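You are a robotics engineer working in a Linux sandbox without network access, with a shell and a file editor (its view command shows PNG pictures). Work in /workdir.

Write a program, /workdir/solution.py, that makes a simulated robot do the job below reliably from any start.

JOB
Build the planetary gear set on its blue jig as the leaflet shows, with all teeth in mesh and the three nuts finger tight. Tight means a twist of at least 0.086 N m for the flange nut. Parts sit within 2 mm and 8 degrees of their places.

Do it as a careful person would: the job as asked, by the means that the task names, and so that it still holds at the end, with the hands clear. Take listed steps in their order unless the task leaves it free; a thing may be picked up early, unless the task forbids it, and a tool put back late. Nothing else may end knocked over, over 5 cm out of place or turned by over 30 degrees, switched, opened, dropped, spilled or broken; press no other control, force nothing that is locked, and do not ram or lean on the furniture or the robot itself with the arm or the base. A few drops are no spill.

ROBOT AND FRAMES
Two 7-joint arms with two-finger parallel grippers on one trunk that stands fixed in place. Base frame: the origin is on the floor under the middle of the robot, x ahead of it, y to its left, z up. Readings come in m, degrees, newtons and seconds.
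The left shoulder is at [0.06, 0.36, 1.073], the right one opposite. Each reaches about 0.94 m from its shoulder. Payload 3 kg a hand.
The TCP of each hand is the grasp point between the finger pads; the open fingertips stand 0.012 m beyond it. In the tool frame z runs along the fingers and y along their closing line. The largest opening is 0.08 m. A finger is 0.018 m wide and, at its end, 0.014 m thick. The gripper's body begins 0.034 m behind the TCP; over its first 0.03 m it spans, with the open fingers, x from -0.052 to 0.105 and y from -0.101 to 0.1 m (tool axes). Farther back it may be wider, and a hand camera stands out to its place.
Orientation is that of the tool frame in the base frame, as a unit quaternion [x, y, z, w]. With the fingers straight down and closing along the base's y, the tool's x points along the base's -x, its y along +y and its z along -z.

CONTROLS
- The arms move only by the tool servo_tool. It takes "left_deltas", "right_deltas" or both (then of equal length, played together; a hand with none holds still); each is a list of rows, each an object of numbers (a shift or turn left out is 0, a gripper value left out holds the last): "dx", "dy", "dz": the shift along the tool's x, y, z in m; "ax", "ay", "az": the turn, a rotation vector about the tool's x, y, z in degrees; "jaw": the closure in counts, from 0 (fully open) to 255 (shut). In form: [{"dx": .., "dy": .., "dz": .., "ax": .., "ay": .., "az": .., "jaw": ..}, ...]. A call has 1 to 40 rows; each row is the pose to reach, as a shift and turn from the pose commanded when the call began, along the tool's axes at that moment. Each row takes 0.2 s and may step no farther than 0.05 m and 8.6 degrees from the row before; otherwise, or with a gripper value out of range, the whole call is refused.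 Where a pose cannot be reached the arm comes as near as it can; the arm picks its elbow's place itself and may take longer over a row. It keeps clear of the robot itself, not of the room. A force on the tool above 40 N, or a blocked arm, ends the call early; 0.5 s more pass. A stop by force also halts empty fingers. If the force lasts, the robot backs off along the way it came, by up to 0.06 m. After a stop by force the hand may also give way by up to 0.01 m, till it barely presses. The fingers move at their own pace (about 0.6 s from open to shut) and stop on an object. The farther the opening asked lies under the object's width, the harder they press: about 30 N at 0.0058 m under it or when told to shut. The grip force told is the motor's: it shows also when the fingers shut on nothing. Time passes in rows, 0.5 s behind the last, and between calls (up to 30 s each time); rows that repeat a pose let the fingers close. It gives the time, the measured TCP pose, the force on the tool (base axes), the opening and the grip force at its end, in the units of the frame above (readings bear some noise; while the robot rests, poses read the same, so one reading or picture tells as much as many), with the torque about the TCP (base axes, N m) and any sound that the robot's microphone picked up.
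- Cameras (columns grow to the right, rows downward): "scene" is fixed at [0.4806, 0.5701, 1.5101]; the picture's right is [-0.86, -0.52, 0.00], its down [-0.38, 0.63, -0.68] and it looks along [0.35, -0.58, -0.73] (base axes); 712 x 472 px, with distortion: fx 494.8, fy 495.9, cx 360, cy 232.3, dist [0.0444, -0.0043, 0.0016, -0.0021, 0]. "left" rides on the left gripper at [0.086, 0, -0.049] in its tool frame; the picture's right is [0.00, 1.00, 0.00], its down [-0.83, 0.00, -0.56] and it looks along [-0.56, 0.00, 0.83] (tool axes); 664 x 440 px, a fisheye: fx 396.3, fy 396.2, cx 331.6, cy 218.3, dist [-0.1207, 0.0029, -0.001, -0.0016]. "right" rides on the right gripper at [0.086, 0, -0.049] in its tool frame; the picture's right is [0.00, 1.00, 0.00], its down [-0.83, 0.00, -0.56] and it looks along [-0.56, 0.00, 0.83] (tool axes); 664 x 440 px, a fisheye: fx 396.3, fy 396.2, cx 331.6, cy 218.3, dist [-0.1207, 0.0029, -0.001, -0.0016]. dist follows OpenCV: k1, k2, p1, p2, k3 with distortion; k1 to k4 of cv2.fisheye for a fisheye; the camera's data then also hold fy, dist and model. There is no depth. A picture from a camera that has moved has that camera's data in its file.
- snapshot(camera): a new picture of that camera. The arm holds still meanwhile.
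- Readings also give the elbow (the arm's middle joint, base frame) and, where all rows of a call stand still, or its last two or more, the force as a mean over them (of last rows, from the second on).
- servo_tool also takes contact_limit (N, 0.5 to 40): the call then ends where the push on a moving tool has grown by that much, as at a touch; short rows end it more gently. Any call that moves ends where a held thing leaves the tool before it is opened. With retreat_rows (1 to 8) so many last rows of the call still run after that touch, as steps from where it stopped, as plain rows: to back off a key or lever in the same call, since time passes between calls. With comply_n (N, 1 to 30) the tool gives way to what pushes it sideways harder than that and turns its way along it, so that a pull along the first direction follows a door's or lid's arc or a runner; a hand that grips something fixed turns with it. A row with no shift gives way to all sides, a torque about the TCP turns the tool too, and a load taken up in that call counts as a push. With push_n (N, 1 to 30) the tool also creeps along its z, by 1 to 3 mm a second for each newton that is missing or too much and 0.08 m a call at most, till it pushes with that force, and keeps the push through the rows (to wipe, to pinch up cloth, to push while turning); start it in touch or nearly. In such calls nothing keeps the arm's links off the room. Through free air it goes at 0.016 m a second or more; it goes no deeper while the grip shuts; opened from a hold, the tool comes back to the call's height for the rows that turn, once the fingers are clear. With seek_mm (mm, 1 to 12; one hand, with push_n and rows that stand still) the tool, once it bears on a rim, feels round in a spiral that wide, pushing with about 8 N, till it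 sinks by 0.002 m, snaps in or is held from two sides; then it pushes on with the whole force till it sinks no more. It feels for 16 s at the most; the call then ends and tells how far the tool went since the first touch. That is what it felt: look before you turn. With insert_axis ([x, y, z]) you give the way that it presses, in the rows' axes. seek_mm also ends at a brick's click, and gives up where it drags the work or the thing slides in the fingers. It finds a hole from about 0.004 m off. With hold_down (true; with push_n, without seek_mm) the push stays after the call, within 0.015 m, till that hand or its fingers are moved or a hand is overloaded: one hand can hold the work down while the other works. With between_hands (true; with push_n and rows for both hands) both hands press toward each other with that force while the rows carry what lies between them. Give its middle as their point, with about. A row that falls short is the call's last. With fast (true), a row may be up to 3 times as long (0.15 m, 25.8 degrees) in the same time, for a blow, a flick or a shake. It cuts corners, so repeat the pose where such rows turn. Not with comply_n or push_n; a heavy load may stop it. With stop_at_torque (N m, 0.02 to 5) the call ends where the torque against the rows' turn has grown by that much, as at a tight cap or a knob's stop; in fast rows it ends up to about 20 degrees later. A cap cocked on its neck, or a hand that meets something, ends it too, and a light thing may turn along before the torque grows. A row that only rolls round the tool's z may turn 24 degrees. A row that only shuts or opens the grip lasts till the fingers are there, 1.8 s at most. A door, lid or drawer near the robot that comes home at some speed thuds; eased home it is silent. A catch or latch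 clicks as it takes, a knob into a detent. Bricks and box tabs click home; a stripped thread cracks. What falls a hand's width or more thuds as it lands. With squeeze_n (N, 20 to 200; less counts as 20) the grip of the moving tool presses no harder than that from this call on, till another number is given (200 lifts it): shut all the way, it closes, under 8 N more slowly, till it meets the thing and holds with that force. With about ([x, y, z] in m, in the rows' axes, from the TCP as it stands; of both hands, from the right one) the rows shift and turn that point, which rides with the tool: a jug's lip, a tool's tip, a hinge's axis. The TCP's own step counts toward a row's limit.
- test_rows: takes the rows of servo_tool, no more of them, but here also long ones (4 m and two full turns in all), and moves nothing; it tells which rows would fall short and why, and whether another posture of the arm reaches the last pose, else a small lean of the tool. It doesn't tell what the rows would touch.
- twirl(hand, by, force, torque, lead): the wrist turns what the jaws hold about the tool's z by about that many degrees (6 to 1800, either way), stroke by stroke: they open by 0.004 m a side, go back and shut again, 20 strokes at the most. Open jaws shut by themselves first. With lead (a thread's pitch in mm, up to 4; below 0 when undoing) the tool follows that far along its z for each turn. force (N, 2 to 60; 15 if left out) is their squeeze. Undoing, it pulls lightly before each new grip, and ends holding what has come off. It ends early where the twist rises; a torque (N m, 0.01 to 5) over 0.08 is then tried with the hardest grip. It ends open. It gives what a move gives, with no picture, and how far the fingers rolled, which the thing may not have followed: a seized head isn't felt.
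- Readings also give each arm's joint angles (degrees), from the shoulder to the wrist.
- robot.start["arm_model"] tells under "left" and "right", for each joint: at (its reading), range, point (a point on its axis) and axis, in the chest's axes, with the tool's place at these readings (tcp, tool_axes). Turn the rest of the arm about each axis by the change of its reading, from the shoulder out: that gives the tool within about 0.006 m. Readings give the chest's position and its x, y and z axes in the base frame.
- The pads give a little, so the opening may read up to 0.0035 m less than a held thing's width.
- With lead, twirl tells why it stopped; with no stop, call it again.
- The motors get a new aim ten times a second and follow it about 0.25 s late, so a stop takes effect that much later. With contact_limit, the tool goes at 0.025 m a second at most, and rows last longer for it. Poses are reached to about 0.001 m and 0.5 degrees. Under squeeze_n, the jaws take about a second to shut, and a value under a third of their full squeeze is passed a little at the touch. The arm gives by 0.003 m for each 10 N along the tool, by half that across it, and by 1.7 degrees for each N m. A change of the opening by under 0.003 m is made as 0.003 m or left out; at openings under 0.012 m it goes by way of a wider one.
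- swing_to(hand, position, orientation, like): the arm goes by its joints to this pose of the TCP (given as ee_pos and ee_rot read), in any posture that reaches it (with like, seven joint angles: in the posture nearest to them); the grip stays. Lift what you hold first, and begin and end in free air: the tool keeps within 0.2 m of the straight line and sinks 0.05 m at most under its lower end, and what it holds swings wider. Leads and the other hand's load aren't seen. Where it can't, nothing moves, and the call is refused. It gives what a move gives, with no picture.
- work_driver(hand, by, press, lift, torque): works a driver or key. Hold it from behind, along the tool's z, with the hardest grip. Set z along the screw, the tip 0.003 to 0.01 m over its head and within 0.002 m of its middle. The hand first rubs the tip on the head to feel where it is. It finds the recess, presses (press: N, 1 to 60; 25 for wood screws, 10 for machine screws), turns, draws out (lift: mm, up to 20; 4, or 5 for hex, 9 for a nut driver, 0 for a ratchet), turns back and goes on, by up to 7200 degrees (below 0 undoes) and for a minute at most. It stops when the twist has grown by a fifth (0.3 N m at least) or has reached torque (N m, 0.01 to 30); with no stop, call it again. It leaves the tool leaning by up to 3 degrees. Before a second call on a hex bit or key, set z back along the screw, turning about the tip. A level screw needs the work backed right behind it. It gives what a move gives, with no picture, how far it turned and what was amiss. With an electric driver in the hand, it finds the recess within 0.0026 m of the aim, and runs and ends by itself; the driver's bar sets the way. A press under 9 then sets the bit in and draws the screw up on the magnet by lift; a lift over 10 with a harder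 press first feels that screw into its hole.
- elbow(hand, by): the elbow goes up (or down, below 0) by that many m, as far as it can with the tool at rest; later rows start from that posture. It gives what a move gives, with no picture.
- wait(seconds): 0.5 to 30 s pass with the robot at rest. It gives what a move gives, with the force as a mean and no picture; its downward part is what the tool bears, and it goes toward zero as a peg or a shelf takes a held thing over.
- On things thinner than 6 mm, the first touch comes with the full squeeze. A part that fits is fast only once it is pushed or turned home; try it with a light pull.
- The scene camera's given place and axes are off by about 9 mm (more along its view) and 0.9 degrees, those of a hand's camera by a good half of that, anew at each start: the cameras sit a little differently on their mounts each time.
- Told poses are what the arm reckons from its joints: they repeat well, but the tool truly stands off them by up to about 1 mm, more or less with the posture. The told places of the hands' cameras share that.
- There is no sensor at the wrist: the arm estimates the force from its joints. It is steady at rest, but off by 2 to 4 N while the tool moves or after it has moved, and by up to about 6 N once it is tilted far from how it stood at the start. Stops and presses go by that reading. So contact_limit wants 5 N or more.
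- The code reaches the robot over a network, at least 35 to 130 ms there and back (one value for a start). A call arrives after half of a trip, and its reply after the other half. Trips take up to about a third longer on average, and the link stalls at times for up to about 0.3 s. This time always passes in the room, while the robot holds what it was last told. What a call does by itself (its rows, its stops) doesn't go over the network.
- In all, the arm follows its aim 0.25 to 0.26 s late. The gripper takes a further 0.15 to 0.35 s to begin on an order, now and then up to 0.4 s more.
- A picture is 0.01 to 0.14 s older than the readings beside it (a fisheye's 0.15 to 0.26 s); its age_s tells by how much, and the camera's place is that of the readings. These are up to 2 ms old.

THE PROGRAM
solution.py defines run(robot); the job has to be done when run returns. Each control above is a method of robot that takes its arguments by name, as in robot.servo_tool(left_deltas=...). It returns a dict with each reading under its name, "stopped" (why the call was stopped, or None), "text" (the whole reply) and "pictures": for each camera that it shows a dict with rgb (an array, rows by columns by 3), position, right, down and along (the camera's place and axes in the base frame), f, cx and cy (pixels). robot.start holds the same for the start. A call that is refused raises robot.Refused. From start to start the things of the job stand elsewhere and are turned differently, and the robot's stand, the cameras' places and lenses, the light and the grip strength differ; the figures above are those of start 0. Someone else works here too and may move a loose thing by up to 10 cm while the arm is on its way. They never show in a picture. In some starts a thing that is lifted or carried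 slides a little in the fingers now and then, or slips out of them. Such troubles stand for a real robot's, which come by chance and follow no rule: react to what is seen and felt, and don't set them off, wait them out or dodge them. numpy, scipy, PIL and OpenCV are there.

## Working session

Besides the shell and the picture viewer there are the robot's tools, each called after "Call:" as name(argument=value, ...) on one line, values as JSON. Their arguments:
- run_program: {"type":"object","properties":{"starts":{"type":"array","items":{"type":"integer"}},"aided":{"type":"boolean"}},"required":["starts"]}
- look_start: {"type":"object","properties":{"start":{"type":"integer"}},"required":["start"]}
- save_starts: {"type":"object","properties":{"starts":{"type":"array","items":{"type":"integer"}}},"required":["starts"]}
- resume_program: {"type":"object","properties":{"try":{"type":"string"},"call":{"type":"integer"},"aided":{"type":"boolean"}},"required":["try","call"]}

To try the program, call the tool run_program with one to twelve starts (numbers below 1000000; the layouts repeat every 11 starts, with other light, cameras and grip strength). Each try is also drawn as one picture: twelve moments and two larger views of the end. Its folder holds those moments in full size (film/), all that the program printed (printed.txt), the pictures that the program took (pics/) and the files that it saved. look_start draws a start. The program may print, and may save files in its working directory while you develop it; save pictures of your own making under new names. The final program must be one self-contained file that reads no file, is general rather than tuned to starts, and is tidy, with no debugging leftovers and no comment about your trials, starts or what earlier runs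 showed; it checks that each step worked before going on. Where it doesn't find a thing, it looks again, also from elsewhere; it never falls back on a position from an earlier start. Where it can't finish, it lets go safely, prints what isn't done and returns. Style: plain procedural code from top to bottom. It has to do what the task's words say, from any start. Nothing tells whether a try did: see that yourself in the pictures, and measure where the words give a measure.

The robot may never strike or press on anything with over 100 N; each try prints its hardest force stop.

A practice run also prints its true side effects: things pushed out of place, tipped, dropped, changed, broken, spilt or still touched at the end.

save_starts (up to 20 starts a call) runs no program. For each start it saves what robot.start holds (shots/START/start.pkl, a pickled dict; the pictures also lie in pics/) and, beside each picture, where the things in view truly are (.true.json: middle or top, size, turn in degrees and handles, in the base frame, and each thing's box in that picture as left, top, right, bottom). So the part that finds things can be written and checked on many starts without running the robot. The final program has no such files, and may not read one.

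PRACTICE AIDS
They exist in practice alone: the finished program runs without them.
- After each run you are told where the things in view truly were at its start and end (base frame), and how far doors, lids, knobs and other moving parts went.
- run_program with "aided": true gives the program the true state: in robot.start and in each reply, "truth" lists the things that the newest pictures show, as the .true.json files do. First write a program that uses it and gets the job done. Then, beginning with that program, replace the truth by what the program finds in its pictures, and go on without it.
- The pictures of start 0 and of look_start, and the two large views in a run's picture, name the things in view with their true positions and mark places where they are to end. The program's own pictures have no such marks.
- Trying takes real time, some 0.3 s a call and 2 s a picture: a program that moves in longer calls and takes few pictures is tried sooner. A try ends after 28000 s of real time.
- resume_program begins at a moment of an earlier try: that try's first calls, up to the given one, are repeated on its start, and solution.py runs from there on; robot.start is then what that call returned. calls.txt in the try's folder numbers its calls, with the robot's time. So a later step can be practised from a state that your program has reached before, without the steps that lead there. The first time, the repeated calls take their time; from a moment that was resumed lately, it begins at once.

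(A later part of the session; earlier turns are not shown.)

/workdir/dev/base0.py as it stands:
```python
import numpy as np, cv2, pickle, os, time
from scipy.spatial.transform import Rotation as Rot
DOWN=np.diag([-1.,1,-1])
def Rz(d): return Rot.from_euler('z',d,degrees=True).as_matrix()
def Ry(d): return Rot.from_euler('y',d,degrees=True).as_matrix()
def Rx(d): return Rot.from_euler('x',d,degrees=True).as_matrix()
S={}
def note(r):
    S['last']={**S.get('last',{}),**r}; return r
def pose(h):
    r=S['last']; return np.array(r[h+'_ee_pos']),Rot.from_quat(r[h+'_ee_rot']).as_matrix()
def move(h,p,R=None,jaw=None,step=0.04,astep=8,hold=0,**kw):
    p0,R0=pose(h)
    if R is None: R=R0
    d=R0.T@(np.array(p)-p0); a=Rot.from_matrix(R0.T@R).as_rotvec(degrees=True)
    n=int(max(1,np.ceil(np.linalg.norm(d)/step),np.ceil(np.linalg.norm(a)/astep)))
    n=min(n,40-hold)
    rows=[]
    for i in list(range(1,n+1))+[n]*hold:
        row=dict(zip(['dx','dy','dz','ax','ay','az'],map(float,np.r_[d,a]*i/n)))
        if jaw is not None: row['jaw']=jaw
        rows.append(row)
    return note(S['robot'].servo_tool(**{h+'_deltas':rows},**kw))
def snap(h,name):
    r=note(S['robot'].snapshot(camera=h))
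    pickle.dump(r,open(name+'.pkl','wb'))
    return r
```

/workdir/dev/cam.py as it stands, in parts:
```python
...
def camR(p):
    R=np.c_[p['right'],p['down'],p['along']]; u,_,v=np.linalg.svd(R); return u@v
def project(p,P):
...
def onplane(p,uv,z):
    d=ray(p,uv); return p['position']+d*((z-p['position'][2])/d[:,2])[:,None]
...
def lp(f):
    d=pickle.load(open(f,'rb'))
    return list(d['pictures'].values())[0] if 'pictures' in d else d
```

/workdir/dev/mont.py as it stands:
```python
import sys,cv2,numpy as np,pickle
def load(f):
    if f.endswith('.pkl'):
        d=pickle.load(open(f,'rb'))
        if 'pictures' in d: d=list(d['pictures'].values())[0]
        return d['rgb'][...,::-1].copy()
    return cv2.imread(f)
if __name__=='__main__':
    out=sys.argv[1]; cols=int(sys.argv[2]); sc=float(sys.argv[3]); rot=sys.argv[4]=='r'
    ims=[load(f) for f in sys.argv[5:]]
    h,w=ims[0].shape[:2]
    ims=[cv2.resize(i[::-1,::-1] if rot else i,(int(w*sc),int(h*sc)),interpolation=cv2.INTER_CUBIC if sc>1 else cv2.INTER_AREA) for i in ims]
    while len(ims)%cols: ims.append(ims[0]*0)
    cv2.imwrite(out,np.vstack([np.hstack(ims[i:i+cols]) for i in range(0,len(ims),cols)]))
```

```bash
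cd /workdir; cut -c1-700 $(ls -d runs/* | tail -1)/log.txt | head -66
```

```text
arrive t 2.0 [-0.4  0.3  1. ] [ 0.    0.11 -0.11] [-0.9, 0.3, 0.1] [0.17, -0.06, -0.19] [19.9, 48.5, 3.1, 75.1, -2.7, 56.7, 23.3] None
wait t 3.0 [-0.4  0.4 -0.2] [ 0.    0.   -0.11] [-0.6, 0.0, 0.5] [0.15, -0.15, -0.11] [19.9, 48.4, 3.0, 75.4, -2.7, 56.3, 23.3] None
wait t 4.1 [-0.4  0.4 -0.2] [ 0.    0.   -0.11] [-0.5, 0.0, 0.4] [0.16, -0.15, -0.12] [19.9, 48.4, 3.0, 75.3, -2.7, 56.3, 23.3] None
corr t 4.8 [-0.4  0.4 -0.2] [ 0.    0.   -0.11] [-0.4, 0.0, 0.6] [0.16, -0.14, -0.11] [19.9, 48.4, 3.0, 75.3, -2.7, 56.3, 23.3] None
corr t 5.6 [ 0.4 -0.6  0.2] [0.   0.   0.46] [-0.6, 1.4, 0.9] [0.05, -0.05, 0.0] [20.0, 48.7, 2.9, 74.8, -2.6, 56.6, 23.9] None
corr t 6.3 [ 0.  -0.1  0.3] [ 0.    0.   -0.11] [-0.8, 0.4, 0.4] [0.22, -0.23, 0.07] [19.9, 48.5, 3.0, 75.2, -2.7, 56.4, 23.3] None
zero t 7.1 [ 0.  -0.1  0.2] [0. 0. 0.] [-0.4, 0.6, 0.5] [0.19, -0.2, 0.06] [19.9, 48.5, 3.0, 75.1, -2.7, 56.5, 23.4] None
zero t 7.8 [ 0.  -0.1  0.2] [0. 0. 0.] [-0.7, 0.2, 0.4] [0.24, -0.22, 0.05] [19.9, 48.5, 3.0, 75.1, -2.7, 56.4, 23.4] None
dx1 t 8.6 [ 0.  -0.1  0.2] [0. 0. 0.] [-0.8, 0.3, 0.2] [0.22, -0.24, 0.05] [19.9, 48.5, 3.0, 75.1, -2.7, 56.4, 23.4] None
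dx1 t 9.3 [ 0.  -0.1  0.2] [0. 0. 0.] [-0.4, 0.4, 0.3] [0.21, -0.2, 0.06] [19.9, 48.5, 3.0, 75.1, -2.7, 56.4, 23.4] None
dx1 t 10.1 [ 0.  -0.1  0.2] [0. 0. 0.] [-0.6, 0.3, 0.2] [0.2, -0.21, 0.05] [19.9, 48.5, 3.0, 75.1, -2.7, 56.4, 23.4] None
dx1 t 10.9 [-0.8  0.1  0.2] [0. 0. 0.] [0.8, -0.5, 1.0] [0.18, 0.09, 0.11] [19.9, 48.3, 3.0, 75.5, -2.7, 56.2, 23.4] None
dx-1 t 11.6 [-0.9  0.2  0. ] [0. 0. 0.] [0.7, -0.5, 0.9] [0.15, 0.03, 0.13] [19.9, 48.3, 3.0, 75.5, -2.7, 56.3, 23.4] None
dx-1 t 12.4 [-0.9  0.2  0. ] [0. 0. 0.] [0.6, -0.3, 0.9] [0.15, 0.04, 0.12] [19.9, 48.3, 3.0, 75.5, -2.7, 56.3, 23.4] None
dx-1 t 13.1 [-0.2  0.2  0.2] [0. 0. 0.] [-0.9, -0.2, 0.3] [0.14, -0.26, 0.03] [19.9, 48.5, 3.0, 75.2, -2.7, 56.4, 23.4] None
dx-1 t 13.9 [-0.1  0.2  0.2] [0. 0. 0.] [-1.0, -0.1, 0.1] [0.12, -0.27, 0.04] [19.9, 48.5, 3.0, 75.2, -2.7, 56.4, 23.4] None
dy1 t 14.6 [-0.1  0.2  0.2] [0. 0. 0.] [-1.2, -0.1, 0.3] [0.13, -0.28, 0.04] [19.9, 48.5, 3.0, 75.2, -2.7, 56.4, 23.4] None
dy1 t 15.4 [ 0.9  0.7 -0.2] [0. 0. 0.] [-1.0, 0.1, -0.2] [-0.02, -0.32, 0.04] [19.8, 48.6, 3.0, 74.9, -2.7, 56.5, 23.3] None
dy1 t 16.1 [ 0.4  1.6 -0.1] [0. 0. 0.] [-0.6, -1.1, -0.9] [0.25, -0.32, -0.13] [19.8, 48.4, 3.0, 75.3, -2.7, 56.3, 23.2] None
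dy1 t 16.9 [ 0.3  1.5 -0.1] [0. 0. 0.] [-0.9, -1.2, -0.7] [0.26, -0.36, -0.11] [19.8, 48.4, 3.0, 75.3, -2.7, 56.4, 23.3] None
dy-1 t 17.6 [ 0.3  1.5 -0.1] [0. 0. 0.] [-0.7, -1.1, -0.7] [0.25, -0.34, -0.13] [19.8, 48.4, 3.0, 75.3, -2.7, 56.4, 23.3] None
dy-1 t 18.4 [ 0.3  1.5 -0.1] [0. 0. 0.] [-0.7, -1.1, -0.9] [0.26, -0.34, -0.12] [19.8, 48.4, 3.0, 75.3, -2.7, 56.4, 23.3] None
dy-1 t 19.2 [ 0.9  0.7 -0.1] [0. 0. 0.] [-1.5, -0.5, -0.3] [0.07, -0.45, 0.0] [19.9, 48.6, 3.0, 75.0, -2.7, 56.5, 23.3] None
dy-1 t 19.9 [0.9 0.8 0. ] [0. 0. 0.] [-1.5, -0.5, -0.1] [0.09, -0.44, -0.02] [19.8, 48.6, 3.0, 75.0, -2.7, 56.5, 23.3] None
dz1 t 20.7 [0.9 0.8 0. ] [0. 0. 0.] [-1.2, -0.4, 0.1] [0.07, -0.41, -0.01] [19.8, 48.6, 3.0, 75.0, -2.7, 56.5, 23.3] None
dz1 t 21.6 [0.9 0.8 0. ] [0. 0. 0.] [-1.5, -0.5, -0.2] [0.07, -0.45, -0.01] [19.8, 48.6, 3.0, 75.0, -2.7, 56.5, 23.3] None
dz1 t 22.4 [ 0.3  0.4 -0.6] [ 0.    0.   -0.11] [0.1, -0.3, -0.2] [0.21, -0.05, 0.07] [19.9, 48.6, 3.0, 75.1, -2.7, 56.4, 23.3] None
dz1 t 23.1 [ 0.5  0.7 -0.6] [0. 0. 0.] [0.0, -0.4, -0.5] [0.23, -0.07, 0.05] [19.9, 48.6, 3.0, 75.1, -2.7, 56.4, 23.3] None
dz-1 t 23.9 [ 0.4  0.7 -0.6] [0. 0. 0.] [-0.1, -0.5, -0.3] [0.25, -0.06, 0.08] [19.9, 48.6, 3.0, 75.1, -2.7, 56.4, 23.3] None
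dz-1 t 24.6 [ 0.5  0.7 -0.6] [0. 0. 0.] [0.1, -0.5, -0.3] [0.23, -0.05, 0.07] [19.9, 48.6, 3.0, 75.1, -2.7, 56.4, 23.3] None
dz-1 t 25.4 [ 0.5  0.7 -0.6] [0. 0. 0.] [0.0, -0.6, -0.5] [0.25, -0.06, 0.06] [19.9, 48.6, 3.0, 75.1, -2.7, 56.4, 23.3] None
dz-1 t 26.1 [0.3 0.7 0.4] [0. 0. 0.] [-0.1, -0.4, -0.4] [0.27, -0.05, -0.03] [19.9, 48.5, 3.0, 75.1, -2.7, 56.5, 23.3] None
az1 t 26.9 [0.3 0.7 0.3] [ 0.    0.   -0.57] [-0.5, -1.1, 0.0] [0.36, -0.17, -0.09] [19.8, 48.5, 3.1, 75.1, -2.8, 56.5, 22.8] None
az1 t 27.6 [0.3 0.7 0.4] [ 0.    0.   -0.46] [-0.5, -1.5, -0.1] [0.41, -0.17, -0.09] [19.8, 48.5, 3.1, 75.1, -2.8, 56.5, 22.9] None
az1 t 28.4 [0.3 0.7 0.4] [ 0.    0.   -1.03] [0.0, -0.4, -0.6] [0.4, -0.18, -0.12] [19.7, 48.5, 3.2, 75.1, -2.9, 56.5, 22.4] None
az-1 t 29.1 [0.3 0.7 0.3] [ 0.    0.   -1.03] [-0.1, -0.4, -0.6] [0.4, -0.19, -0.1] [19.7, 48.5, 3.2, 75.1, -2.9, 56.5, 22.4] None
az-1 t 29.9 [0.3 0.6 0.3] [ 0.    0.   -0.46] [-0.3, -0.1, -0.9] [0.16, -0.15, -0.04] [19.8, 48.5, 3.1, 75.1, -2.8, 56.5, 22.9] None
az-1 t 30.7 [0.3 0.6 0.3] [0. 0. 0.] [0.1, -0.6, -1.7] [0.2, -0.14, -0.05] [19.9, 48.5, 3.0, 75.1, -2.7, 56.5, 23.3] None
0 0.78 every row is in reach
0 0.8 left hand would fall short: row 1 (row 1: the arm is stretched; short by 0.015 m and 0.0 degrees; no clear posture reaches the last pose from here; it
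0 0.82 {'stopped': None, 'text': 'left hand would fall short: row 1 (row 1: the arm is stretched; short by 0.035 m and 0.0 degrees; no clear posture reaches the last pose from here)', 'left hand would fall short': 'row 1 (row 1: the arm is stretched; short by 0.035 m and 0.0 degrees; no clear posture reaches the last pose from here)', 'pictures': {}}
0 0.84 left hand would fall short: row 1 (row 1: the arm is stretched; short by 0.054 m and 0.0 degrees; no clear posture reaches the last pose from here)
0 0.86 left hand would fall short: row 1 (row 1: the arm is stretched; short by 0.072 m and 0.0 degrees; no clear posture reaches the last pose from here)
0 0.88 left hand would fall short: row 1 (row 1: the arm is stretched; short by 0.09 m and 0.0 degrees; no clear posture reaches the last pose from here)
10 0.78 every row is in reach
10 0.8 every row is in reach
10 0.82 every row is in reach
10 0.84 left hand would fall short: row 1 (row 1: the arm is stretched; short by 0.026 m and 2.0 degrees; no clear posture reaches the last pose from here)
10 0.86 left hand would fall short: row 1 (row 1: the arm is stretched; short by 0.049 m and 3.0 degrees; no clear posture reaches the last pose from here)
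10 0.88 left hand would fall short: row 1 (row 1: the arm is stretched; short by 0.071 m and 4.0 degrees; no clear posture reaches the last pose from here)
20 0.78 every row is in reach
20 0.8 every row is in reach
20 0.82 every row is in reach
20 0.84 every row is in reach
20 0.86 left hand would fall short: row 1 (row 1: the arm is stretched; short by 0.016 m and 2.0 degrees; no clear posture reaches the last pose from here)
20 0.88 left hand would fall short: row 1 (row 1: the arm is stretched; short by 0.043 m and 5.0 degrees; no clear posture reaches the last pose from here)
view t 32.4 [742.2  78.7 864. ] [0. 0. 0.] [0.0, -0.1, 0.4] [0.2, -0.12, -0.01] [20.1, 47.6, 3.1, 77.7, -2.8, 54.7, 23.8] None
view t 33.8 [759.9  79.  874.8] [-0.11 15.06 -0.11] [-0.9, 0.2, -1.0] [0.22, -0.02, -0.03] [18.9, 71.9, 5.0, 29.8, 0.6, 92.4, 20.9] None
view t 36.2 [744.   81.8 864.3] [  0.12   0.   -60.26] [0.2, -0.7, 1.8] [0.31, 0.03, 0.03] [13.2, 48.4, 12.3, 77.4, -11.3, 55.5, -32.5] None
view t 37.7 [754.8  64.5 876.8] [  8.78  15.4  -59.31] [0.5, 1.0, -1.4] [0.04, -0.05, 0.17] [23.7, 72.5, 6.6, 28.7, -15.4, 93.3, -32.3] None
view t 40.1 [748.2  82.  864.5] [   0.28    0.14 -120.1 ] [-1.1, -0.6, -0.4] [0.26, -0.13, -0.1] [5.3, 51.2, 23.6, 75.5, -22.0, 57.7, -87.3] None
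view t 41.5 [735.5  61.7 879.2] [  20.85   12.23 -118.46] [0.1, -0.2, -0.6] [0.2, 0.09, 0.05] [17.5, 47.7, 14.3, 77.3, -35.8, 60.4, -73.3] None
view t 47.0 [744.2  75.9 863.6] [-0.24  0.   59.9 ] [-1.3, 0.0, 0.9] [0.17, -0.18, -0.1] [26.8, 48.2, -5.8, 77.0, 5.4, 54.9, 79.8] None
view t 48.4 [756.   97.2 879.4] [-10.37  18.09  59.32] [-0.9, -0.1, 0.5] [0.17, -0.15, -0.24] [14.3, 51.4, 3.2, 68.6, 18.4, 66.1, 67.9] None
view t 50.8 [633.9 255.9 859.8] [ 0.11  0.11 -0.11] [0.2, -1.2, 0.2] [0.47, -0.2, -0.02] [7.3, 23.8, 3.0, 120.2, -2.3, 36.1, 11.7] None
view t 53.4 [636.9 259.4 860. ] [ -0.24  -0.24 -69.89] [-1.5, 0.0, 0.2] [0.05, -0.2, 0.06] [-5.4, 24.9, 15.3, 119.6, -10.2, 36.6, -53.2] None
```

```bash
cd /workdir
cd runs/003_start0; python3 ../../dev/mont.py ../../tmp/a.png 2 1.2 n j0.pkl j2.pkl j5.pkl j7.pkl; tail -22 log.txt | cut -c1-70
```

```text
view t 48.4 [756.   97.2 879.4] [-10.37  18.09  59.32] [-0.9, -0.1, 0.
view t 50.8 [633.9 255.9 859.8] [ 0.11  0.11 -0.11] [0.2, -1.2, 0.2] [
view t 53.4 [636.9 259.4 860. ] [ -0.24  -0.24 -69.89] [-1.5, 0.0, 0.2
view t 55.6 [668.  244.7 853.1] [  4.64  24.71 -19.61] [-1.3, 1.0, -1.
view t 57.4 [825.5 173.2 845.6] [0.11 0.23 0.  ] [-1.7, 0.4, -0.8] [-0
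view t 60.0 [823.8 172.3 845.5] [  0.    -0.12 -69.96] [-0.7, -0.7, -0
view t 61.2 [828.9 171.7 844.3] [  0.72   4.81 -60.79] [-1.0, 0.1, -0.
view t 64.0 [594.7  63.  843.1] [-0.11 -0.11  0.23] [-0.4, 0.0, 1.2] [
view t 66.7 [594.2  60.5 843.7] [  0.12   0.   -70.3 ] [-0.2, -0.2, -0
view t 68.9 [624.2  51.4 834.9] [  4.53  24.96 -19.62] [-0.7, 1.1, -1.
view t 70.7 [606.9 -49.2 851.7] [-0.34 -0.11  0.11] [-1.4, -0.2, -1.2]
view t 73.3 [606.1 -50.6 849.7] [  0.24   0.24 -70.05] [-0.2, 0.8, -0.
view t 75.6 [636.5 -59.8 842.8] [  4.3   24.85 -19.63] [-1.1, 0.6, -1.
view t 77.2 [724.6 -26.3 846. ] [0.   0.   0.23] [-0.8, -0.2, -0.3] [0
view t 79.8 [722.3 -28.2 845.6] [  0.    0.  -70.3] [-0.9, -0.1, -0.6]
view t 81.0 [732.1 -31.  842.9] [  1.55   8.21 -54.17] [-0.8, 0.8, 0.5
view t 88.2 [ 826.8 -163.6  835.7] [0. 0. 0.] [-0.9, -0.2, -0.1] [-0.0
view t 90.8 [ 826.1 -162.4  834.3] [-0.12  0.   70.05] [0.0, -1.6, 0.2
view t 91.9 [ 829.5 -161.2  833.1] [-0.72  3.74 63.07] [0.1, -0.3, -0.
view t 94.6 [ 673.3 -292.4  847.2] [ 0.    0.23 -0.34] [-0.9, -0.2, -1
view t 97.2 [ 673.3 -291.7  844.7] [-0.24  0.   70.21] [0.1, 0.8, 0.2]
view t 99.4 [ 702.9 -280.6  837.6] [-4.53 24.73 19.86] [-2.3, -0.8, -0
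```

View /workdir/tmp/a.png

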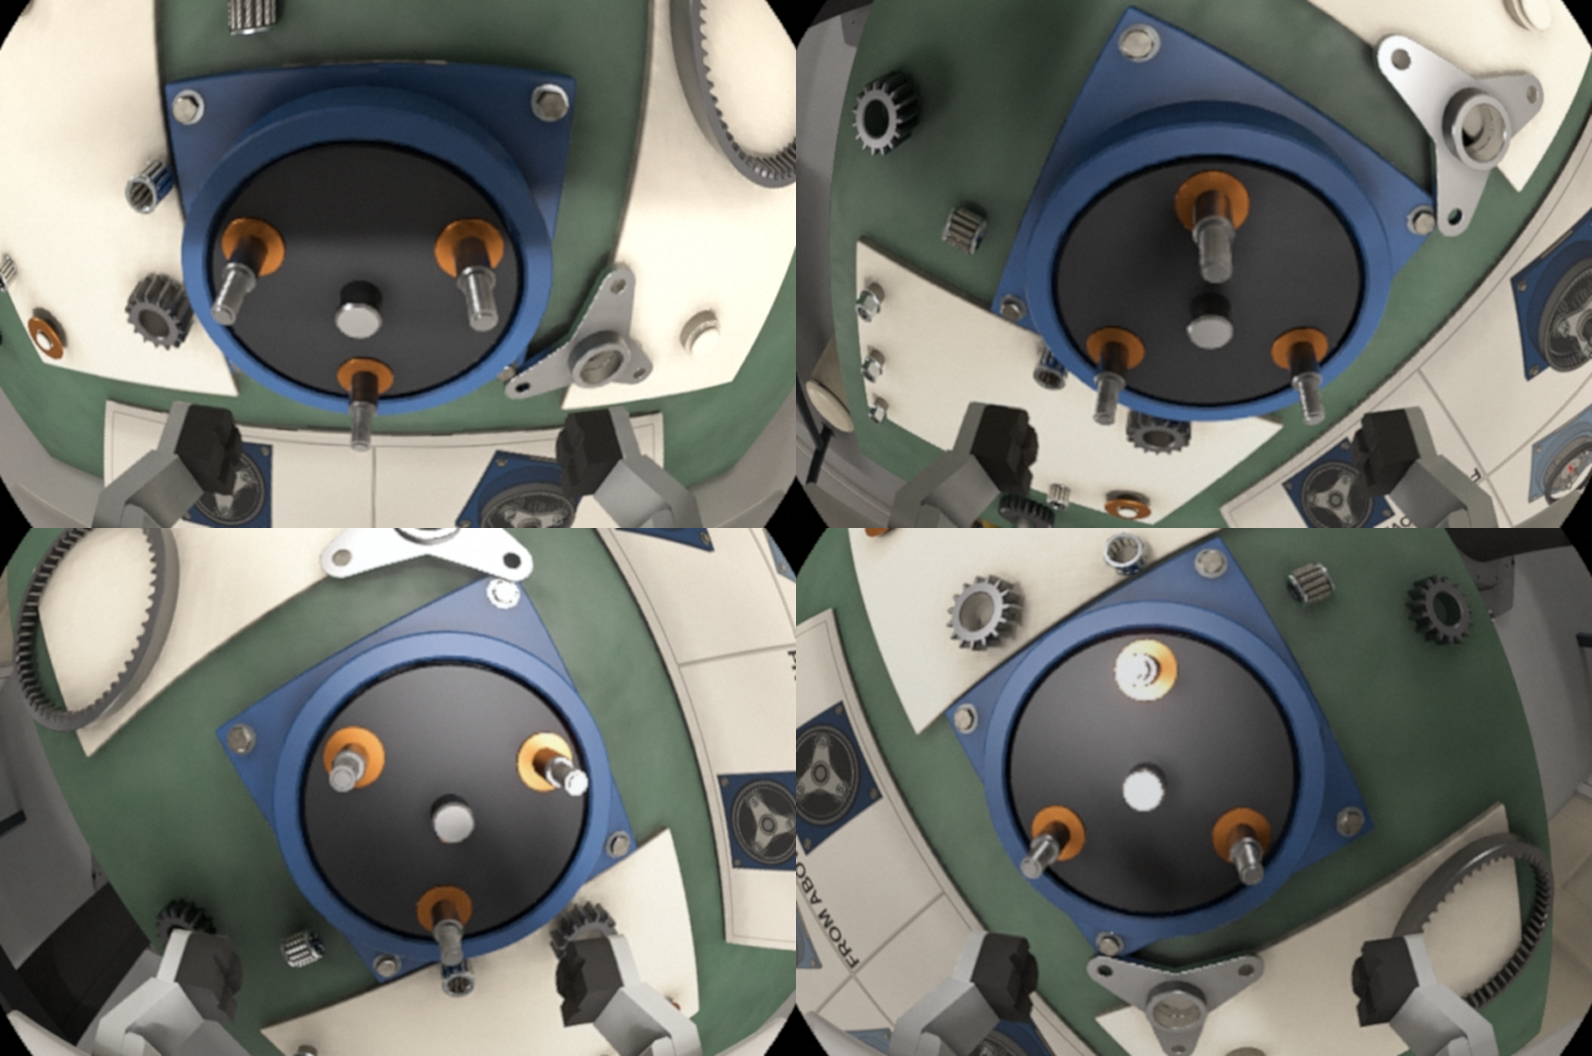

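```bash
cd /workdir; cat > tmp/cal.py <<'E'
import sys; sys.path.insert(0,'dev')
from cam import *
from scipy.optimize import least_squares
from scipy.spatial.transform import Rotation as Rot
from scipy.ndimage import map_coordinates, gaussian_filter
np.set_printoptions(suppress=True,precision=2,linewidth=150)
def corr(p,c):
    R=camR(p); q=dict(p); q['position']=p['position']+R@c[:3]/1000; R=R@Rot.from_rotvec(c[3:6],degrees=True).as_matrix()
    q['right'],q['down'],q['along']=R.T; return q
def model(x):
    cx,cy,z,yaw,rp,rw,ri,zi,ro,zo=x
    a=np.linspace(0,2*np.pi,40,endpoint=False); P=[];T=[];K=[]
    for k in range(3):
        b=np.radians(yaw+120*k); P.append(np.c_[cx+rp*np.cos(b)+rw*np.cos(a),cy+rp*np.sin(b)+rw*np.sin(a),z+0*a]); T.append(np.c_[np.cos(a),np.sin(a),0*a]); K+=[0]*40
    a=np.linspace(0,2*np.pi,120,endpoint=False)
    for k,(r,zz) in enumerate(((ri,zi),(ro,zo))):
        P.append(np.c_[cx+r*np.cos(a),cy+r*np.sin(a),zz+0*a]); T.append(np.c_[np.cos(a),np.sin(a),0*a]); K+=[k+1]*120
    return np.vstack(P)/1000,np.vstack(T),np.array(K)
if __name__=='__main__':
    V=[lp(f'runs/003_start0/j{i}.pkl') for i in range(8)]
    x=np.r_[np.zeros(6),746,79,772,0,43,11.5,58,772,68,772]
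    obs=[]
    for p in V:
        im=p['rgb'].astype(float); o=(im[...,0]-im[...,2])/(im.sum(-1)+30)
        n,l,st,c=cv2.connectedComponentsWithStats((o>0.2).astype(np.uint8))
        cs=[]
        for i in range(1,n):
            if st[i,4]>200:
                h=cv2.convexHull(np.argwhere(l==i)[:,::-1].astype(np.int32)); m=cv2.moments(h); cs.append((m['m10']/m['m00'],m['m01']/m['m00']))
        W=onplane(p,cs,0.772); 
        C=model(x[6:])[0][:120].reshape(3,40,3).mean(1)
        obs.append([(k,cs[np.argmin(np.linalg.norm(W-C[k],axis=1))]) for k in range(3) if np.linalg.norm(W-C[k],axis=1).min()<.025])
    def f0(y):
        C=model(np.r_[y[6:],x[11:]])[0][:120].reshape(3,40,3).mean(1)
        return np.concatenate([project(corr(p,y),C[k])-uv for p,o in zip(V,obs) for k,uv in o]+[y[:3]/5,y[3:6]/.5])
    r=least_squares(f0,x[:11],loss='soft_l1'); x[:11]=r.x; print(x)
    for it,rng in enumerate([10,8,6,4,3,3,2,2]):
        P,N,K=model(x[6:]); M=[]
        for p in V:
            q=corr(p,x); uv=project(q,P); t=project(q,P+1e-4*np.cross([0,0,1],N))-uv; n=np.c_[t[:,1],-t[:,0]]; n/=np.linalg.norm(n,axis=1,keepdims=True)
            n*=np.sign(((project(q,P+1e-4*N)-uv)*n).sum(1))[:,None]
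            im=p['rgb'].astype(float); ch=gaussian_filter(im[...,0]-im[...,2],.7)
            s=np.arange(-rng-.5,rng+.51,.1); S=uv[:,None]+s[None,:,None]*n[:,None]
            v=map_coordinates(ch,[S[...,1],S[...,0]],order=3); g=(v[:,10:]-v[:,:-10])*np.array([-1,-1,1])[K][:,None]
            j=g.argmax(1); ok=(g.max(1)>8)&(j>0)&(j<g.shape[1]-1)
            ok&=(K!=2)|(((q['position']-P)*N).sum(1)<0)
            M.append((uv+s[5:-5][j][:,None]*n,n,ok))
        def f(y):
            P=model(y[6:])[0]
            return np.concatenate([((project(corr(p,y),P)-m)*n).sum(1)[ok] for p,(m,n,ok) in zip(V,M)]+[y[:3]/5,y[3:6]/.5])
        r=least_squares(f,x,loss='cauchy',f_scale=rng/4); x=r.x; print(x,np.median(abs(r.fun)))
    for p,(m,n,ok) in zip(V,M):
        P=model(x[6:])[0]; q=corr(p,x)
        r=least_squares(lambda d:((project(q,P+d/1000)-m)*n).sum(1)[ok],np.zeros(3),loss='cauchy',f_scale=.5); print(r.x,np.median(abs(r.fun)))
    np.save('tmp/cal0.npy',x)
E
python3 tmp/cal.py
```

```text
[ -1.07  -1.22  -1.12   0.42   0.08   0.04 758.76  64.02 777.32  -0.81  42.41  11.5   58.   772.    68.   772.  ]
[  0.06  -4.     1.58  -0.23  -0.34  -0.17 759.13  63.86 777.54  -0.66  42.59  11.62  58.78 776.45  70.06 776.  ] 0.5573422328899287
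[ -0.18  -3.59   4.08  -0.14  -0.27  -0.72 759.06  64.18 777.75  -0.09  41.9   11.5   57.92 776.96  69.15 776.63] 0.5743884558791196
[ -0.32  -3.6    3.87  -0.14  -0.22  -0.81 759.11  64.17 777.72   0.01  41.96  11.51  58.01 776.96  69.09 776.76] 0.5372090194928651
[ -0.46  -3.44   4.05  -0.12  -0.17  -0.89 759.12  64.19 777.91   0.12  41.86  11.48  57.87 777.16  68.82 777.04] 0.5128685514108671
[ -0.44  -3.23   4.5   -0.1   -0.18  -0.87 759.07  64.22 778.17   0.09  41.67  11.44  57.61 777.42  68.47 777.34] 0.4842651344764287
[ -0.42  -3.21   4.53  -0.1   -0.19  -0.86 759.07  64.22 778.2    0.08  41.65  11.43  57.6  777.44  68.43 777.38] 0.4945221045775362
[  0.12  -2.43   6.31  -0.01  -0.39  -0.55 758.78  64.29 779.05  -0.29  40.96  11.25  56.67 778.25  67.25 778.27] 0.42814542273311607
[  0.46  -2.12   6.77   0.03  -0.52  -0.34 758.66  64.28 779.4   -0.52  40.74  11.19  56.39 778.58  66.86 778.65] 0.3959969708476666
[ 0.14 -0.27 -0.12] 0.21856561018831425
[-0.07  0.24 -0.5 ] 0.2305999011632956
[ 0.11 -0.02  0.  ] 0.28028823997785696
[-0.21  0.26  0.5 ] 0.20901421675087528
[0.22 0.17 0.36] 0.24626401119977526
[-0.62  0.06  1.  ] 0.2378725158756472
[ 0.14  0.12 -0.28] 0.22114653872363327
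[0.59 0.87 1.13] 0.25426084284650774
```

```bash
cd /workdir; cat dev/base0.py > solution.py; cat >> solution.py <<'E'
def run(robot):
    S['robot']=robot; note(robot.start)
    h='left'; c=np.array([0.759,0.064,0.78]); k=0
    views=[(0,0,[dx,dy,dz]) for dx,dy,dz in [(0,0,.2),(0,0,.12),(0,0,.06),(-.04,0,.06),(0.05,0,.06),(0,.05,.06),(0,-.05,.06),(-.05,.1,.12),(-.05,-.1,.12),(.05,.1,.12)]]
    views+=[(y,0,[0,0,.06]) for y in (-45,-90,-135,45,90)]+[(0,-25,[0,0,.06]),(0,-45,[-.01,0,.06]),(-60,-35,[0,0,.06]),(60,-30,[0,0,.06])]
    out=[]
    for yaw,tilt,d in views:
        move(h,c+d,Rz(yaw)@Ry(tilt)@DOWN,hold=4)
        r=note(robot.snapshot(camera=h)); p=r['pictures'][h]; p['tool']=pose(h); out.append(p)
    pickle.dump(out,open('views.pkl','wb'))
E
```

```text
(no output)
```

Call:
run_program(starts=[0])

```text
start 0: the program ran to its end; ended at 39 s after 38 calls; force stops 0; side effects: none; picture: runs/004_start0/film.png
truly, at the start (base frame, m): bronze thrust washer middle [0.825, -0.164, 0.759], turned -89.0 degrees; needle bearing middle [0.655, 0.025, 0.749], turned 90.0 degrees; planet gear middle [0.792, -0.042, 0.757], turned -41.0 degrees; needle bearing middle [0.722, -0.026, 0.757], turned 132.0 degrees; planet gear middle [0.593, 0.063, 0.749], turned 160.0 degrees; needle bearing middle [0.772, -0.184, 0.757], turned -25.0 degrees; planet gear middle [0.848, -0.296, 0.749], turned 58.0 degrees; sun gear middle [0.762, -0.277, 0.769], turned 130.0 degrees; ring gear middle [0.638, 0.256, 0.757], turned 11.0 degrees; three-armed plate middle [0.823, 0.174, 0.758], turned -149.0 degrees; flange nut middle [0.605, -0.049, 0.763], turned -89.0 degrees; flange nut middle [0.606, -0.115, 0.763], turned -89.0 degrees; flange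 nut middle [0.607, -0.181, 0.763], turned -89.0 degrees; parts board middle [0.735, 0.26, 0.751], turned -90.0 degrees; parts board middle [0.726, -0.113, 0.751], turned -89.0 degrees
truly, at the end (base frame, m): bronze thrust washer middle [0.825, -0.164, 0.759], turned -89.0 degrees; needle bearing middle [0.655, 0.025, 0.749], turned 90.0 degrees; planet gear middle [0.792, -0.042, 0.757], turned -41.0 degrees; needle bearing middle [0.722, -0.026, 0.757], turned 132.0 degrees; planet gear middle [0.593, 0.063, 0.749], turned 160.0 degrees; needle bearing middle [0.772, -0.184, 0.757], turned -25.0 degrees; planet gear middle [0.848, -0.296, 0.749], turned 58.0 degrees; sun gear middle [0.762, -0.277, 0.769], turned 130.0 degrees; ring gear middle [0.638, 0.256, 0.757], turned 11.0 degrees; three-armed plate middle [0.823, 0.174, 0.758], turned -149.0 degrees; flange nut middle [0.605, -0.049, 0.763], turned -89.0 degrees; flange nut middle [0.606, -0.115, 0.763], turned -89.0 degrees; flange nut middle [0.607, -0.181, 0.763], turned -89.0 degrees; parts board middle [0.726, -0.113, 0.751], turned -89.0 degrees; parts board middle [0.735, 0.26, 0.751], turned -90.0 degrees; leaflet middle [0.996, 0.065, 0.873], turned -90.0 degrees
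```

```bash
cd /workdir; sed -i "s#V=\[lp.*#V=pickle.load(open('runs/004_start0/views.pkl','rb'))#; s/746,79,772,0,43,11.5,58,772,68,772/759,64,777,0,42,11.5,58,777,69,777/; s/cs,0.772/cs,0.777/" tmp/cal.py; ls runs; python3 tmp/cal.py
```

```text
002_start0
003_start0
004_start0
[ -0.36  -3.83  -3.16  -0.07  -0.11  -0.73 759.92  63.59 775.67  -0.    43.89  11.5   58.   777.    69.   777.  ]
[ -0.54  -2.96  -5.33  -0.22  -0.06  -0.71 759.93  63.57 779.85  -0.05  43.91  12.04  60.7  779.12  71.78 779.61] 0.39623296807392333
[ -0.55  -2.98  -5.42  -0.25  -0.06  -0.71 759.94  63.57 779.98  -0.05  43.92  12.09  60.79 779.25  71.88 779.64] 0.3661224678326451
[ -0.53  -2.65  -5.89  -0.25  -0.07  -0.71 759.94  63.58 780.59  -0.05  43.9   12.09  60.77 779.88  71.75 780.36] 0.34994516784196184
[ -0.5   -2.03  -6.8   -0.26  -0.07  -0.71 759.95  63.59 781.72  -0.06  43.89  12.08  60.75 781.02  71.65 781.57] 0.3310723621232212
[ -0.47  -1.43  -7.67  -0.27  -0.08  -0.71 759.96  63.6  782.81  -0.06  43.89  12.08  60.74 782.1   71.59 782.7 ] 0.3128011901573299
[ -0.47  -1.53  -7.54  -0.27  -0.08  -0.71 759.96  63.6  782.64  -0.06  43.89  12.08  60.74 781.94  71.59 782.53] 0.3019336790618649
[ -0.45  -0.69  -8.78  -0.28  -0.09  -0.71 759.97  63.61 784.16  -0.06  43.88  12.07  60.73 783.46  71.54 784.1 ] 0.3052095664666355
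[ -0.44  -0.7   -8.76  -0.28  -0.09  -0.71 759.97  63.61 784.13  -0.06  43.89  12.07  60.73 783.43  71.54 784.07] 0.3005921702755678
[ 0.22 -0.34 -0.88] 0.3658229819924012
[-0.23  0.03 -0.3 ] 0.18159265346125172
[ 0.    0.05 -0.3 ] 0.2321908103030934
[-0.34 -0.09  0.15] 0.2933144606391233
[ 0.26  0.07 -0.25] 0.30106097224571954
[0.02 0.01 0.08] 0.22606356259555416
[ 0.12 -0.03  0.02] 0.22559188894982452
[ 0.27 -0.08 -0.33] 0.20088742622951722
[ 0.29  0.19 -0.38] 0.18736554890778886
[ 0.36 -0.27 -0.69] 0.17781361256778377
[-0.24 -0.18  0.03] 0.23077362475626526
[0.02 0.08 0.05] 0.2130551512994584
[ 0.19 -0.15 -0.06] 0.25566295455369326
[-0.8  -0.59  0.18] 0.1788805862566319
[ 0.03 -0.07  0.23] 0.252074364254373
[ 0.03 -0.07  0.28] 0.24061625453049434
[ 0.04 -0.07  0.19] 0.24445523018154292
[ 0.03 -0.06  0.17] 0.24775156482433247
[ 0.03 -0.06  0.26] 0.23344020288454176
```

```bash
cd /workdir; python3 -c "
import pickle,numpy as np
from scipy.spatial.transform import Rotation as Rot
for p in pickle.load(open('runs/004_start0/views.pkl','rb'))[9:]: print(p['tool'][0],Rot.from_matrix(p['tool'][1]@np.diag([-1,1,-1])).as_rotvec(degrees=True).round(1))
"; tail -12 runs/004_start0/calls.txt; cat runs/004_start0/printed.txt
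```

```text
[0.8092 0.1641 0.9006] [ 0.2 -0.1 -0.2]
[0.7599 0.0638 0.8405] [  0.    0.1 -44.9]
[0.7587 0.0634 0.8397] [  0.1  -0.1 -89.7]
[0.759  0.0652 0.8404] [-1.000e-01 -0.000e+00 -1.353e+02]
[0.7587 0.0632 0.8401] [-1.000e-01  1.000e-01  1.027e+02]
[0.7584 0.063  0.8402] [0.000e+00 1.000e-01 1.022e+02]
[0.7585 0.063  0.8402] [0.000e+00 1.000e-01 1.022e+02]
[0.7585 0.063  0.8402] [0.000e+00 1.000e-01 1.022e+02]
[0.7584 0.063  0.8402] [-1.000e-01  1.000e-01  1.022e+02]
[0.7584 0.063  0.8402] [-1.000e-01  1.000e-01  1.022e+02]
27 34.6 s servo_tool
28 34.6 s snapshot
29 36.2 s servo_tool
30 36.2 s snapshot
31 37.0 s servo_tool
32 37.0 s snapshot
33 37.8 s servo_tool
34 37.8 s snapshot
35 38.6 s servo_tool
36 38.6 s snapshot
37 39.4 s servo_tool
38 39.4 s snapshot
```

```bash
cd /workdir; mkdir -p src
cat > dev/m0.py <<'E'
import numpy as np, cv2, pickle, os, time
from scipy.spatial.transform import Rotation as Rot
DOWN=np.diag([-1.,1,-1]); UP=np.array([0,0,1.])
KEYS=['dx','dy','dz','ax','ay','az']
def turn(v): return Rot.from_rotvec(v,degrees=True).as_matrix()
def rotvec(R): return Rot.from_matrix(R).as_rotvec(degrees=True)
def Rz(d): return turn([0,0,d])
def Ry(d): return turn([0,d,0])
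def att(yaw,tilt=0): return Rz(yaw)@Ry(tilt)@DOWN
SH={'left':np.array([.06,.36,1.073]),'right':np.array([.06,-.36,1.073])}
S={}
def begin(robot):
    S['robot']=robot; S['f']=open('log.txt','w',buffering=1); S['t0']=time.time(); note(robot.start)
    if 'left_ee_pos' not in S['last']: note(robot.wait(seconds=.5))
def log(*a): print(*a,file=S['f'])
def note(r):
    S['last']={**S.get('last',{}),**r}; return r
def pose(h):
    r=S['last']; return np.array(r[h+'_ee_pos']),Rot.from_quat(r[h+'_ee_rot']).as_matrix()
def split(h,p,R):
    z=R[:,2]; ax=np.cross(-UP,z); s=np.linalg.norm(ax); lean=ax/(s+1e-12)*np.degrees(np.arctan2(s,-z[2]))
    F=turn(-lean)@R@DOWN; yaw=np.degrees(np.arctan2(F[1,0],F[0,0]))
    d=p-SH[h]; mid=np.degrees(np.arctan2(d[1],d[0]))+(-45 if h=='left' else 45)
    return (yaw-mid+180)%360-180+mid,lean
def play(h,poses,jaw=None,**kw):
    p0,R0=pose(h); rows=[]
    for p,R in poses:
        row=dict(zip(KEYS,map(float,np.r_[R0.T@(p-p0),rotvec(R0.T@R)])))
        if jaw is not None: row['jaw']=jaw
        rows.append(row)
    return note(S['robot'].servo_tool(**{h+'_deltas':rows},**kw))
def move(h,p,R=None,jaw=None,step=0.04,astep=8,hold=0,**kw):
    p0,R0=pose(h); p=np.array(p,float)
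    if R is None: R=R0
    y0,l0=split(h,p0,R0); y1,l1=split(h,p,R)
    at=lambda t:(p0+(p-p0)*t,turn(l0+(l1-l0)*t)@att(y0+(y1-y0)*t))
    n=int(max(1,np.ceil(np.linalg.norm(p-p0)/step),np.ceil((abs(y1-y0)+np.linalg.norm(l1-l0))/astep)))
    if n>34 or abs(y1-y0)>130:
        move(h,*at(.5),jaw=jaw,step=step,astep=astep,**kw); return move(h,p,R,jaw,step,astep,hold,**kw)
    return play(h,[at(i/n) for i in list(range(1,n+1))+[n]*hold],jaw,**kw)
def fine(h,p,R,tol=.0003,n=5):
    for i in range(n):
        q,Q=pose(h)
        if np.linalg.norm((q-p)[:2])<tol and abs(q[2]-p[2])<2*tol: break
        play(h,[(q+.7*(p-q),turn(.7*rotvec(R@Q.T))@Q)]*2)
def jawof(gap): return float(np.clip(255*(1-gap/.08),0,255))
def grip(h,gap,**kw): return note(S['robot'].servo_tool(**{h+'_deltas':[{'jaw':jawof(gap)}]*2},**kw))
def brief(h,tag,p=None):
    r=S['last']; q,R=pose(h); y,l=split(h,q,R)
    extra=[x for x in r['text'].split('\n') if not x.startswith(('left','right','chest','clock'))]
    log(tag,'t%.0f/%.0f'%(r['clock'],time.time()-S['t0']),(q*1000).round(1) if p is None else ((q-p)*1000).round(1),'%.1f'%y,l[:2].round(1),r[h+'_ft_force'],r[h+'_moment'],'g',r[h+'_finger_gap'],r[h+'_grasp_force'],*extra)
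def snap(h,name=None):
    r=S['robot'].snapshot(camera=h); p=r['pictures'][h]
    if h!='scene': p['tool']=pose(h); p['gap']=S['last'][h+'_finger_gap']
    p['hand']=h; p['truth']=r.get('truth')
    if name: pickle.dump(p,open(name+'.pkl','wb'))
    return p
def truth(h,name):
    return [(t['centre'],t['yaw'],t['tilt']) for t in snap(h)['truth'] if name in t['name']]
E
cat dev/m0.py > solution.py; cat >> solution.py <<'E'
def run(robot):
    begin(robot)
    h='left'; c=np.array([0.760,0.0636,0.78])
    views=[(0,0,[0,0,.1]),(0,25,[-.03,0.01,.08]),(0,-15,[0,0,.08]),(-100,0,[0,0,.08]),(-190,0,[0,0,.08]),(-190,35,[-.02,0,.08]),(-190,55,[-.06,0,.08]),(-190,70,[-.08,0,.06])]
    for k,(yaw,tilt,d) in enumerate(views):
        move(h,c+d,att(yaw,tilt),hold=4); brief(h,'view'); snap(h,'j%d'%k)
    move(h,c+[0,0,.08],att(0),jaw=255)
    for name,d,z in (('post',[0,0],.825),('pin',[-.022,.038],.845),('rim',[-.067,0],.805),('table',[-.13,.05],.765)):
        p=np.r_[c[:2]+d,z]
        move(h,np.r_[p[:2],.86],att(0)); move(h,p,att(0),hold=2); fine(h,p,att(0))
        move(h,p-[0,0,.03],att(0),step=.001,contact_limit=6); brief(h,name)
        note(robot.wait(seconds=.5)); brief(h,name)
        move(h,np.r_[p[:2],.86],att(0),hold=2); brief(h,'up',np.r_[p[:2],.86])
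    move(h,[.62,.1,.95],att(0),jaw=100,hold=2)
    move('right',[.62,-.12,.93],att(90,-56),hold=3); brief('right','side'); snap('right','side'); pickle.dump(pose(h),open('side_pose.pkl','wb'))
    move(h,[.62,.1,.95],att(90),hold=2); snap('right','front'); pickle.dump(pose(h),open('front_pose.pkl','wb'))
    move(h,[.62,.3,1.0],att(0))
    h='right'; p=np.array([.62,-.33,.8]); move(h,p+[0,0,.1],att(180),jaw=255)
    for tilt in (0,30,45,55):
        move(h,p+[0,0,.02],att(180,tilt),hold=2); move(h,p-[0,0,.02],att(180,tilt),contact_limit=6); brief(h,'pre')
        move(h,p-[0,0,.054],att(180,tilt),step=.0011,contact_limit=6); brief(h,'tilt%d'%tilt)
        move(h,p+[0,0,.02],att(180,tilt))
E
```

```text
(no output)
```

Call:
run_program(starts=[0], aided=true)

```text
start 0: the program crashed; ended at 1295 s after 1082 calls; force stops 0; side effects: none; picture: runs/005_start0/film.png
truly, at the start (base frame, m): bronze thrust washer middle [0.825, -0.164, 0.759], turned -89.0 degrees; needle bearing middle [0.655, 0.025, 0.749], turned 90.0 degrees; planet gear middle [0.792, -0.042, 0.757], turned -41.0 degrees; needle bearing middle [0.722, -0.026, 0.757], turned 132.0 degrees; planet gear middle [0.593, 0.063, 0.749], turned 160.0 degrees; needle bearing middle [0.772, -0.184, 0.757], turned -25.0 degrees; planet gear middle [0.848, -0.296, 0.749], turned 58.0 degrees; sun gear middle [0.762, -0.277, 0.769], turned 130.0 degrees; ring gear middle [0.638, 0.256, 0.757], turned 11.0 degrees; three-armed plate middle [0.823, 0.174, 0.758], turned -149.0 degrees; flange nut middle [0.605, -0.049, 0.763], turned -89.0 degrees; flange nut middle [0.606, -0.115, 0.763], turned -89.0 degrees; flange nut middle [0.607, -0.181, 0.763], turned -89.0 degrees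; parts board middle [0.735, 0.26, 0.751], turned -90.0 degrees; parts board middle [0.726, -0.113, 0.751], turned -89.0 degrees
truly, at the end (base frame, m): bronze thrust washer middle [0.825, -0.164, 0.759], turned -89.0 degrees; needle bearing middle [0.655, 0.025, 0.749], turned 90.0 degrees; planet gear middle [0.792, -0.042, 0.757], turned -41.0 degrees; needle bearing middle [0.722, -0.026, 0.757], turned 132.0 degrees; needle bearing middle [0.772, -0.184, 0.757], turned -25.0 degrees; planet gear middle [0.848, -0.296, 0.749], turned 58.0 degrees; sun gear middle [0.762, -0.277, 0.769], turned 130.0 degrees; ring gear middle [0.638, 0.256, 0.757], turned 11.0 degrees; three-armed plate middle [0.823, 0.174, 0.758], turned -149.0 degrees; flange nut middle [0.606, -0.115, 0.763], turned -89.0 degrees; flange nut middle [0.607, -0.181, 0.763], turned -89.0 degrees; parts board middle [0.726, -0.113, 0.751], turned -89.0 degrees; parts board middle [0.735, 0.26, 0.751], turned -90.0 degrees
un
    move(h,p-[0,0,.054],att(180,tilt),step=.0011,contact_limit=6); brief(h,'tilt%d'%tilt)
    ~~~~^^^^^^^^^^^^^^^^^^^^^^^^^^^^^^^^^^^^^^^^^^^^^^^^^^^^^^^^^
  File "solution.py", line 39, in move
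    move(h,*at(.5),jaw=jaw,step=step,astep=astep,**kw); return move(h,p,R,jaw,step,astep,hold,**kw)
                                                               ~~~~^^^^^^^^^^^^^^^^^^^^^^^^^^^^^^^^
  File "solution.py", line 39, in move
    move(h,*at(.5),jaw=jaw,step=step,astep=astep,**kw); return move(h,p,R,jaw,step,astep,hold,**kw)
                                                               ~~~~^^^^^^^^^^^^^^^^^^^^^^^^^^^^^^^^
  File "solution.py", line 39, in move
    move(h,*at(.5),jaw=jaw,step=step,astep=astep,**kw); return move(h,p,R,jaw,step,astep,hold,**kw)
                                                               ~~~~^^^^^^^^^^^^^^^^^^^^^^^^^^^^^^^^
  [Previous line repeated 984 more times]
  File "solution.py", line 40, in move
    return play(h,[at(i/n) for i in list(range(1,n+1))+[n]*hold],jaw,**kw)
  File "solution.py", line 31, in play
    return note(S['robot'].servo_tool(**{h+'_deltas':rows},**kw))
                ~~~~~~~~~~~~~~~~~~~~~^^^^^^^^^^^^^^^^^^^^^^^^^^^
    ~~~~~~~~~^^^^^^^^^^^^^^^^^^^^^^^^^^^^^^^^^^^^^^^^^^^^^^^^^^^^^^^^^^^^^^^^^^^^^^^^^^^^^^^^^^^^
    for chunk in iterable:
                 ^^^^^^^^
    yield from _iterencode_dict(o, _current_indent_level)
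    yield from chunks
    yield from chunks
    yield from chunks
    yield _floatstr(value)
          ~~~~~~~~~^^^^^^^
RecursionError: maximum recursion depth exceeded
```

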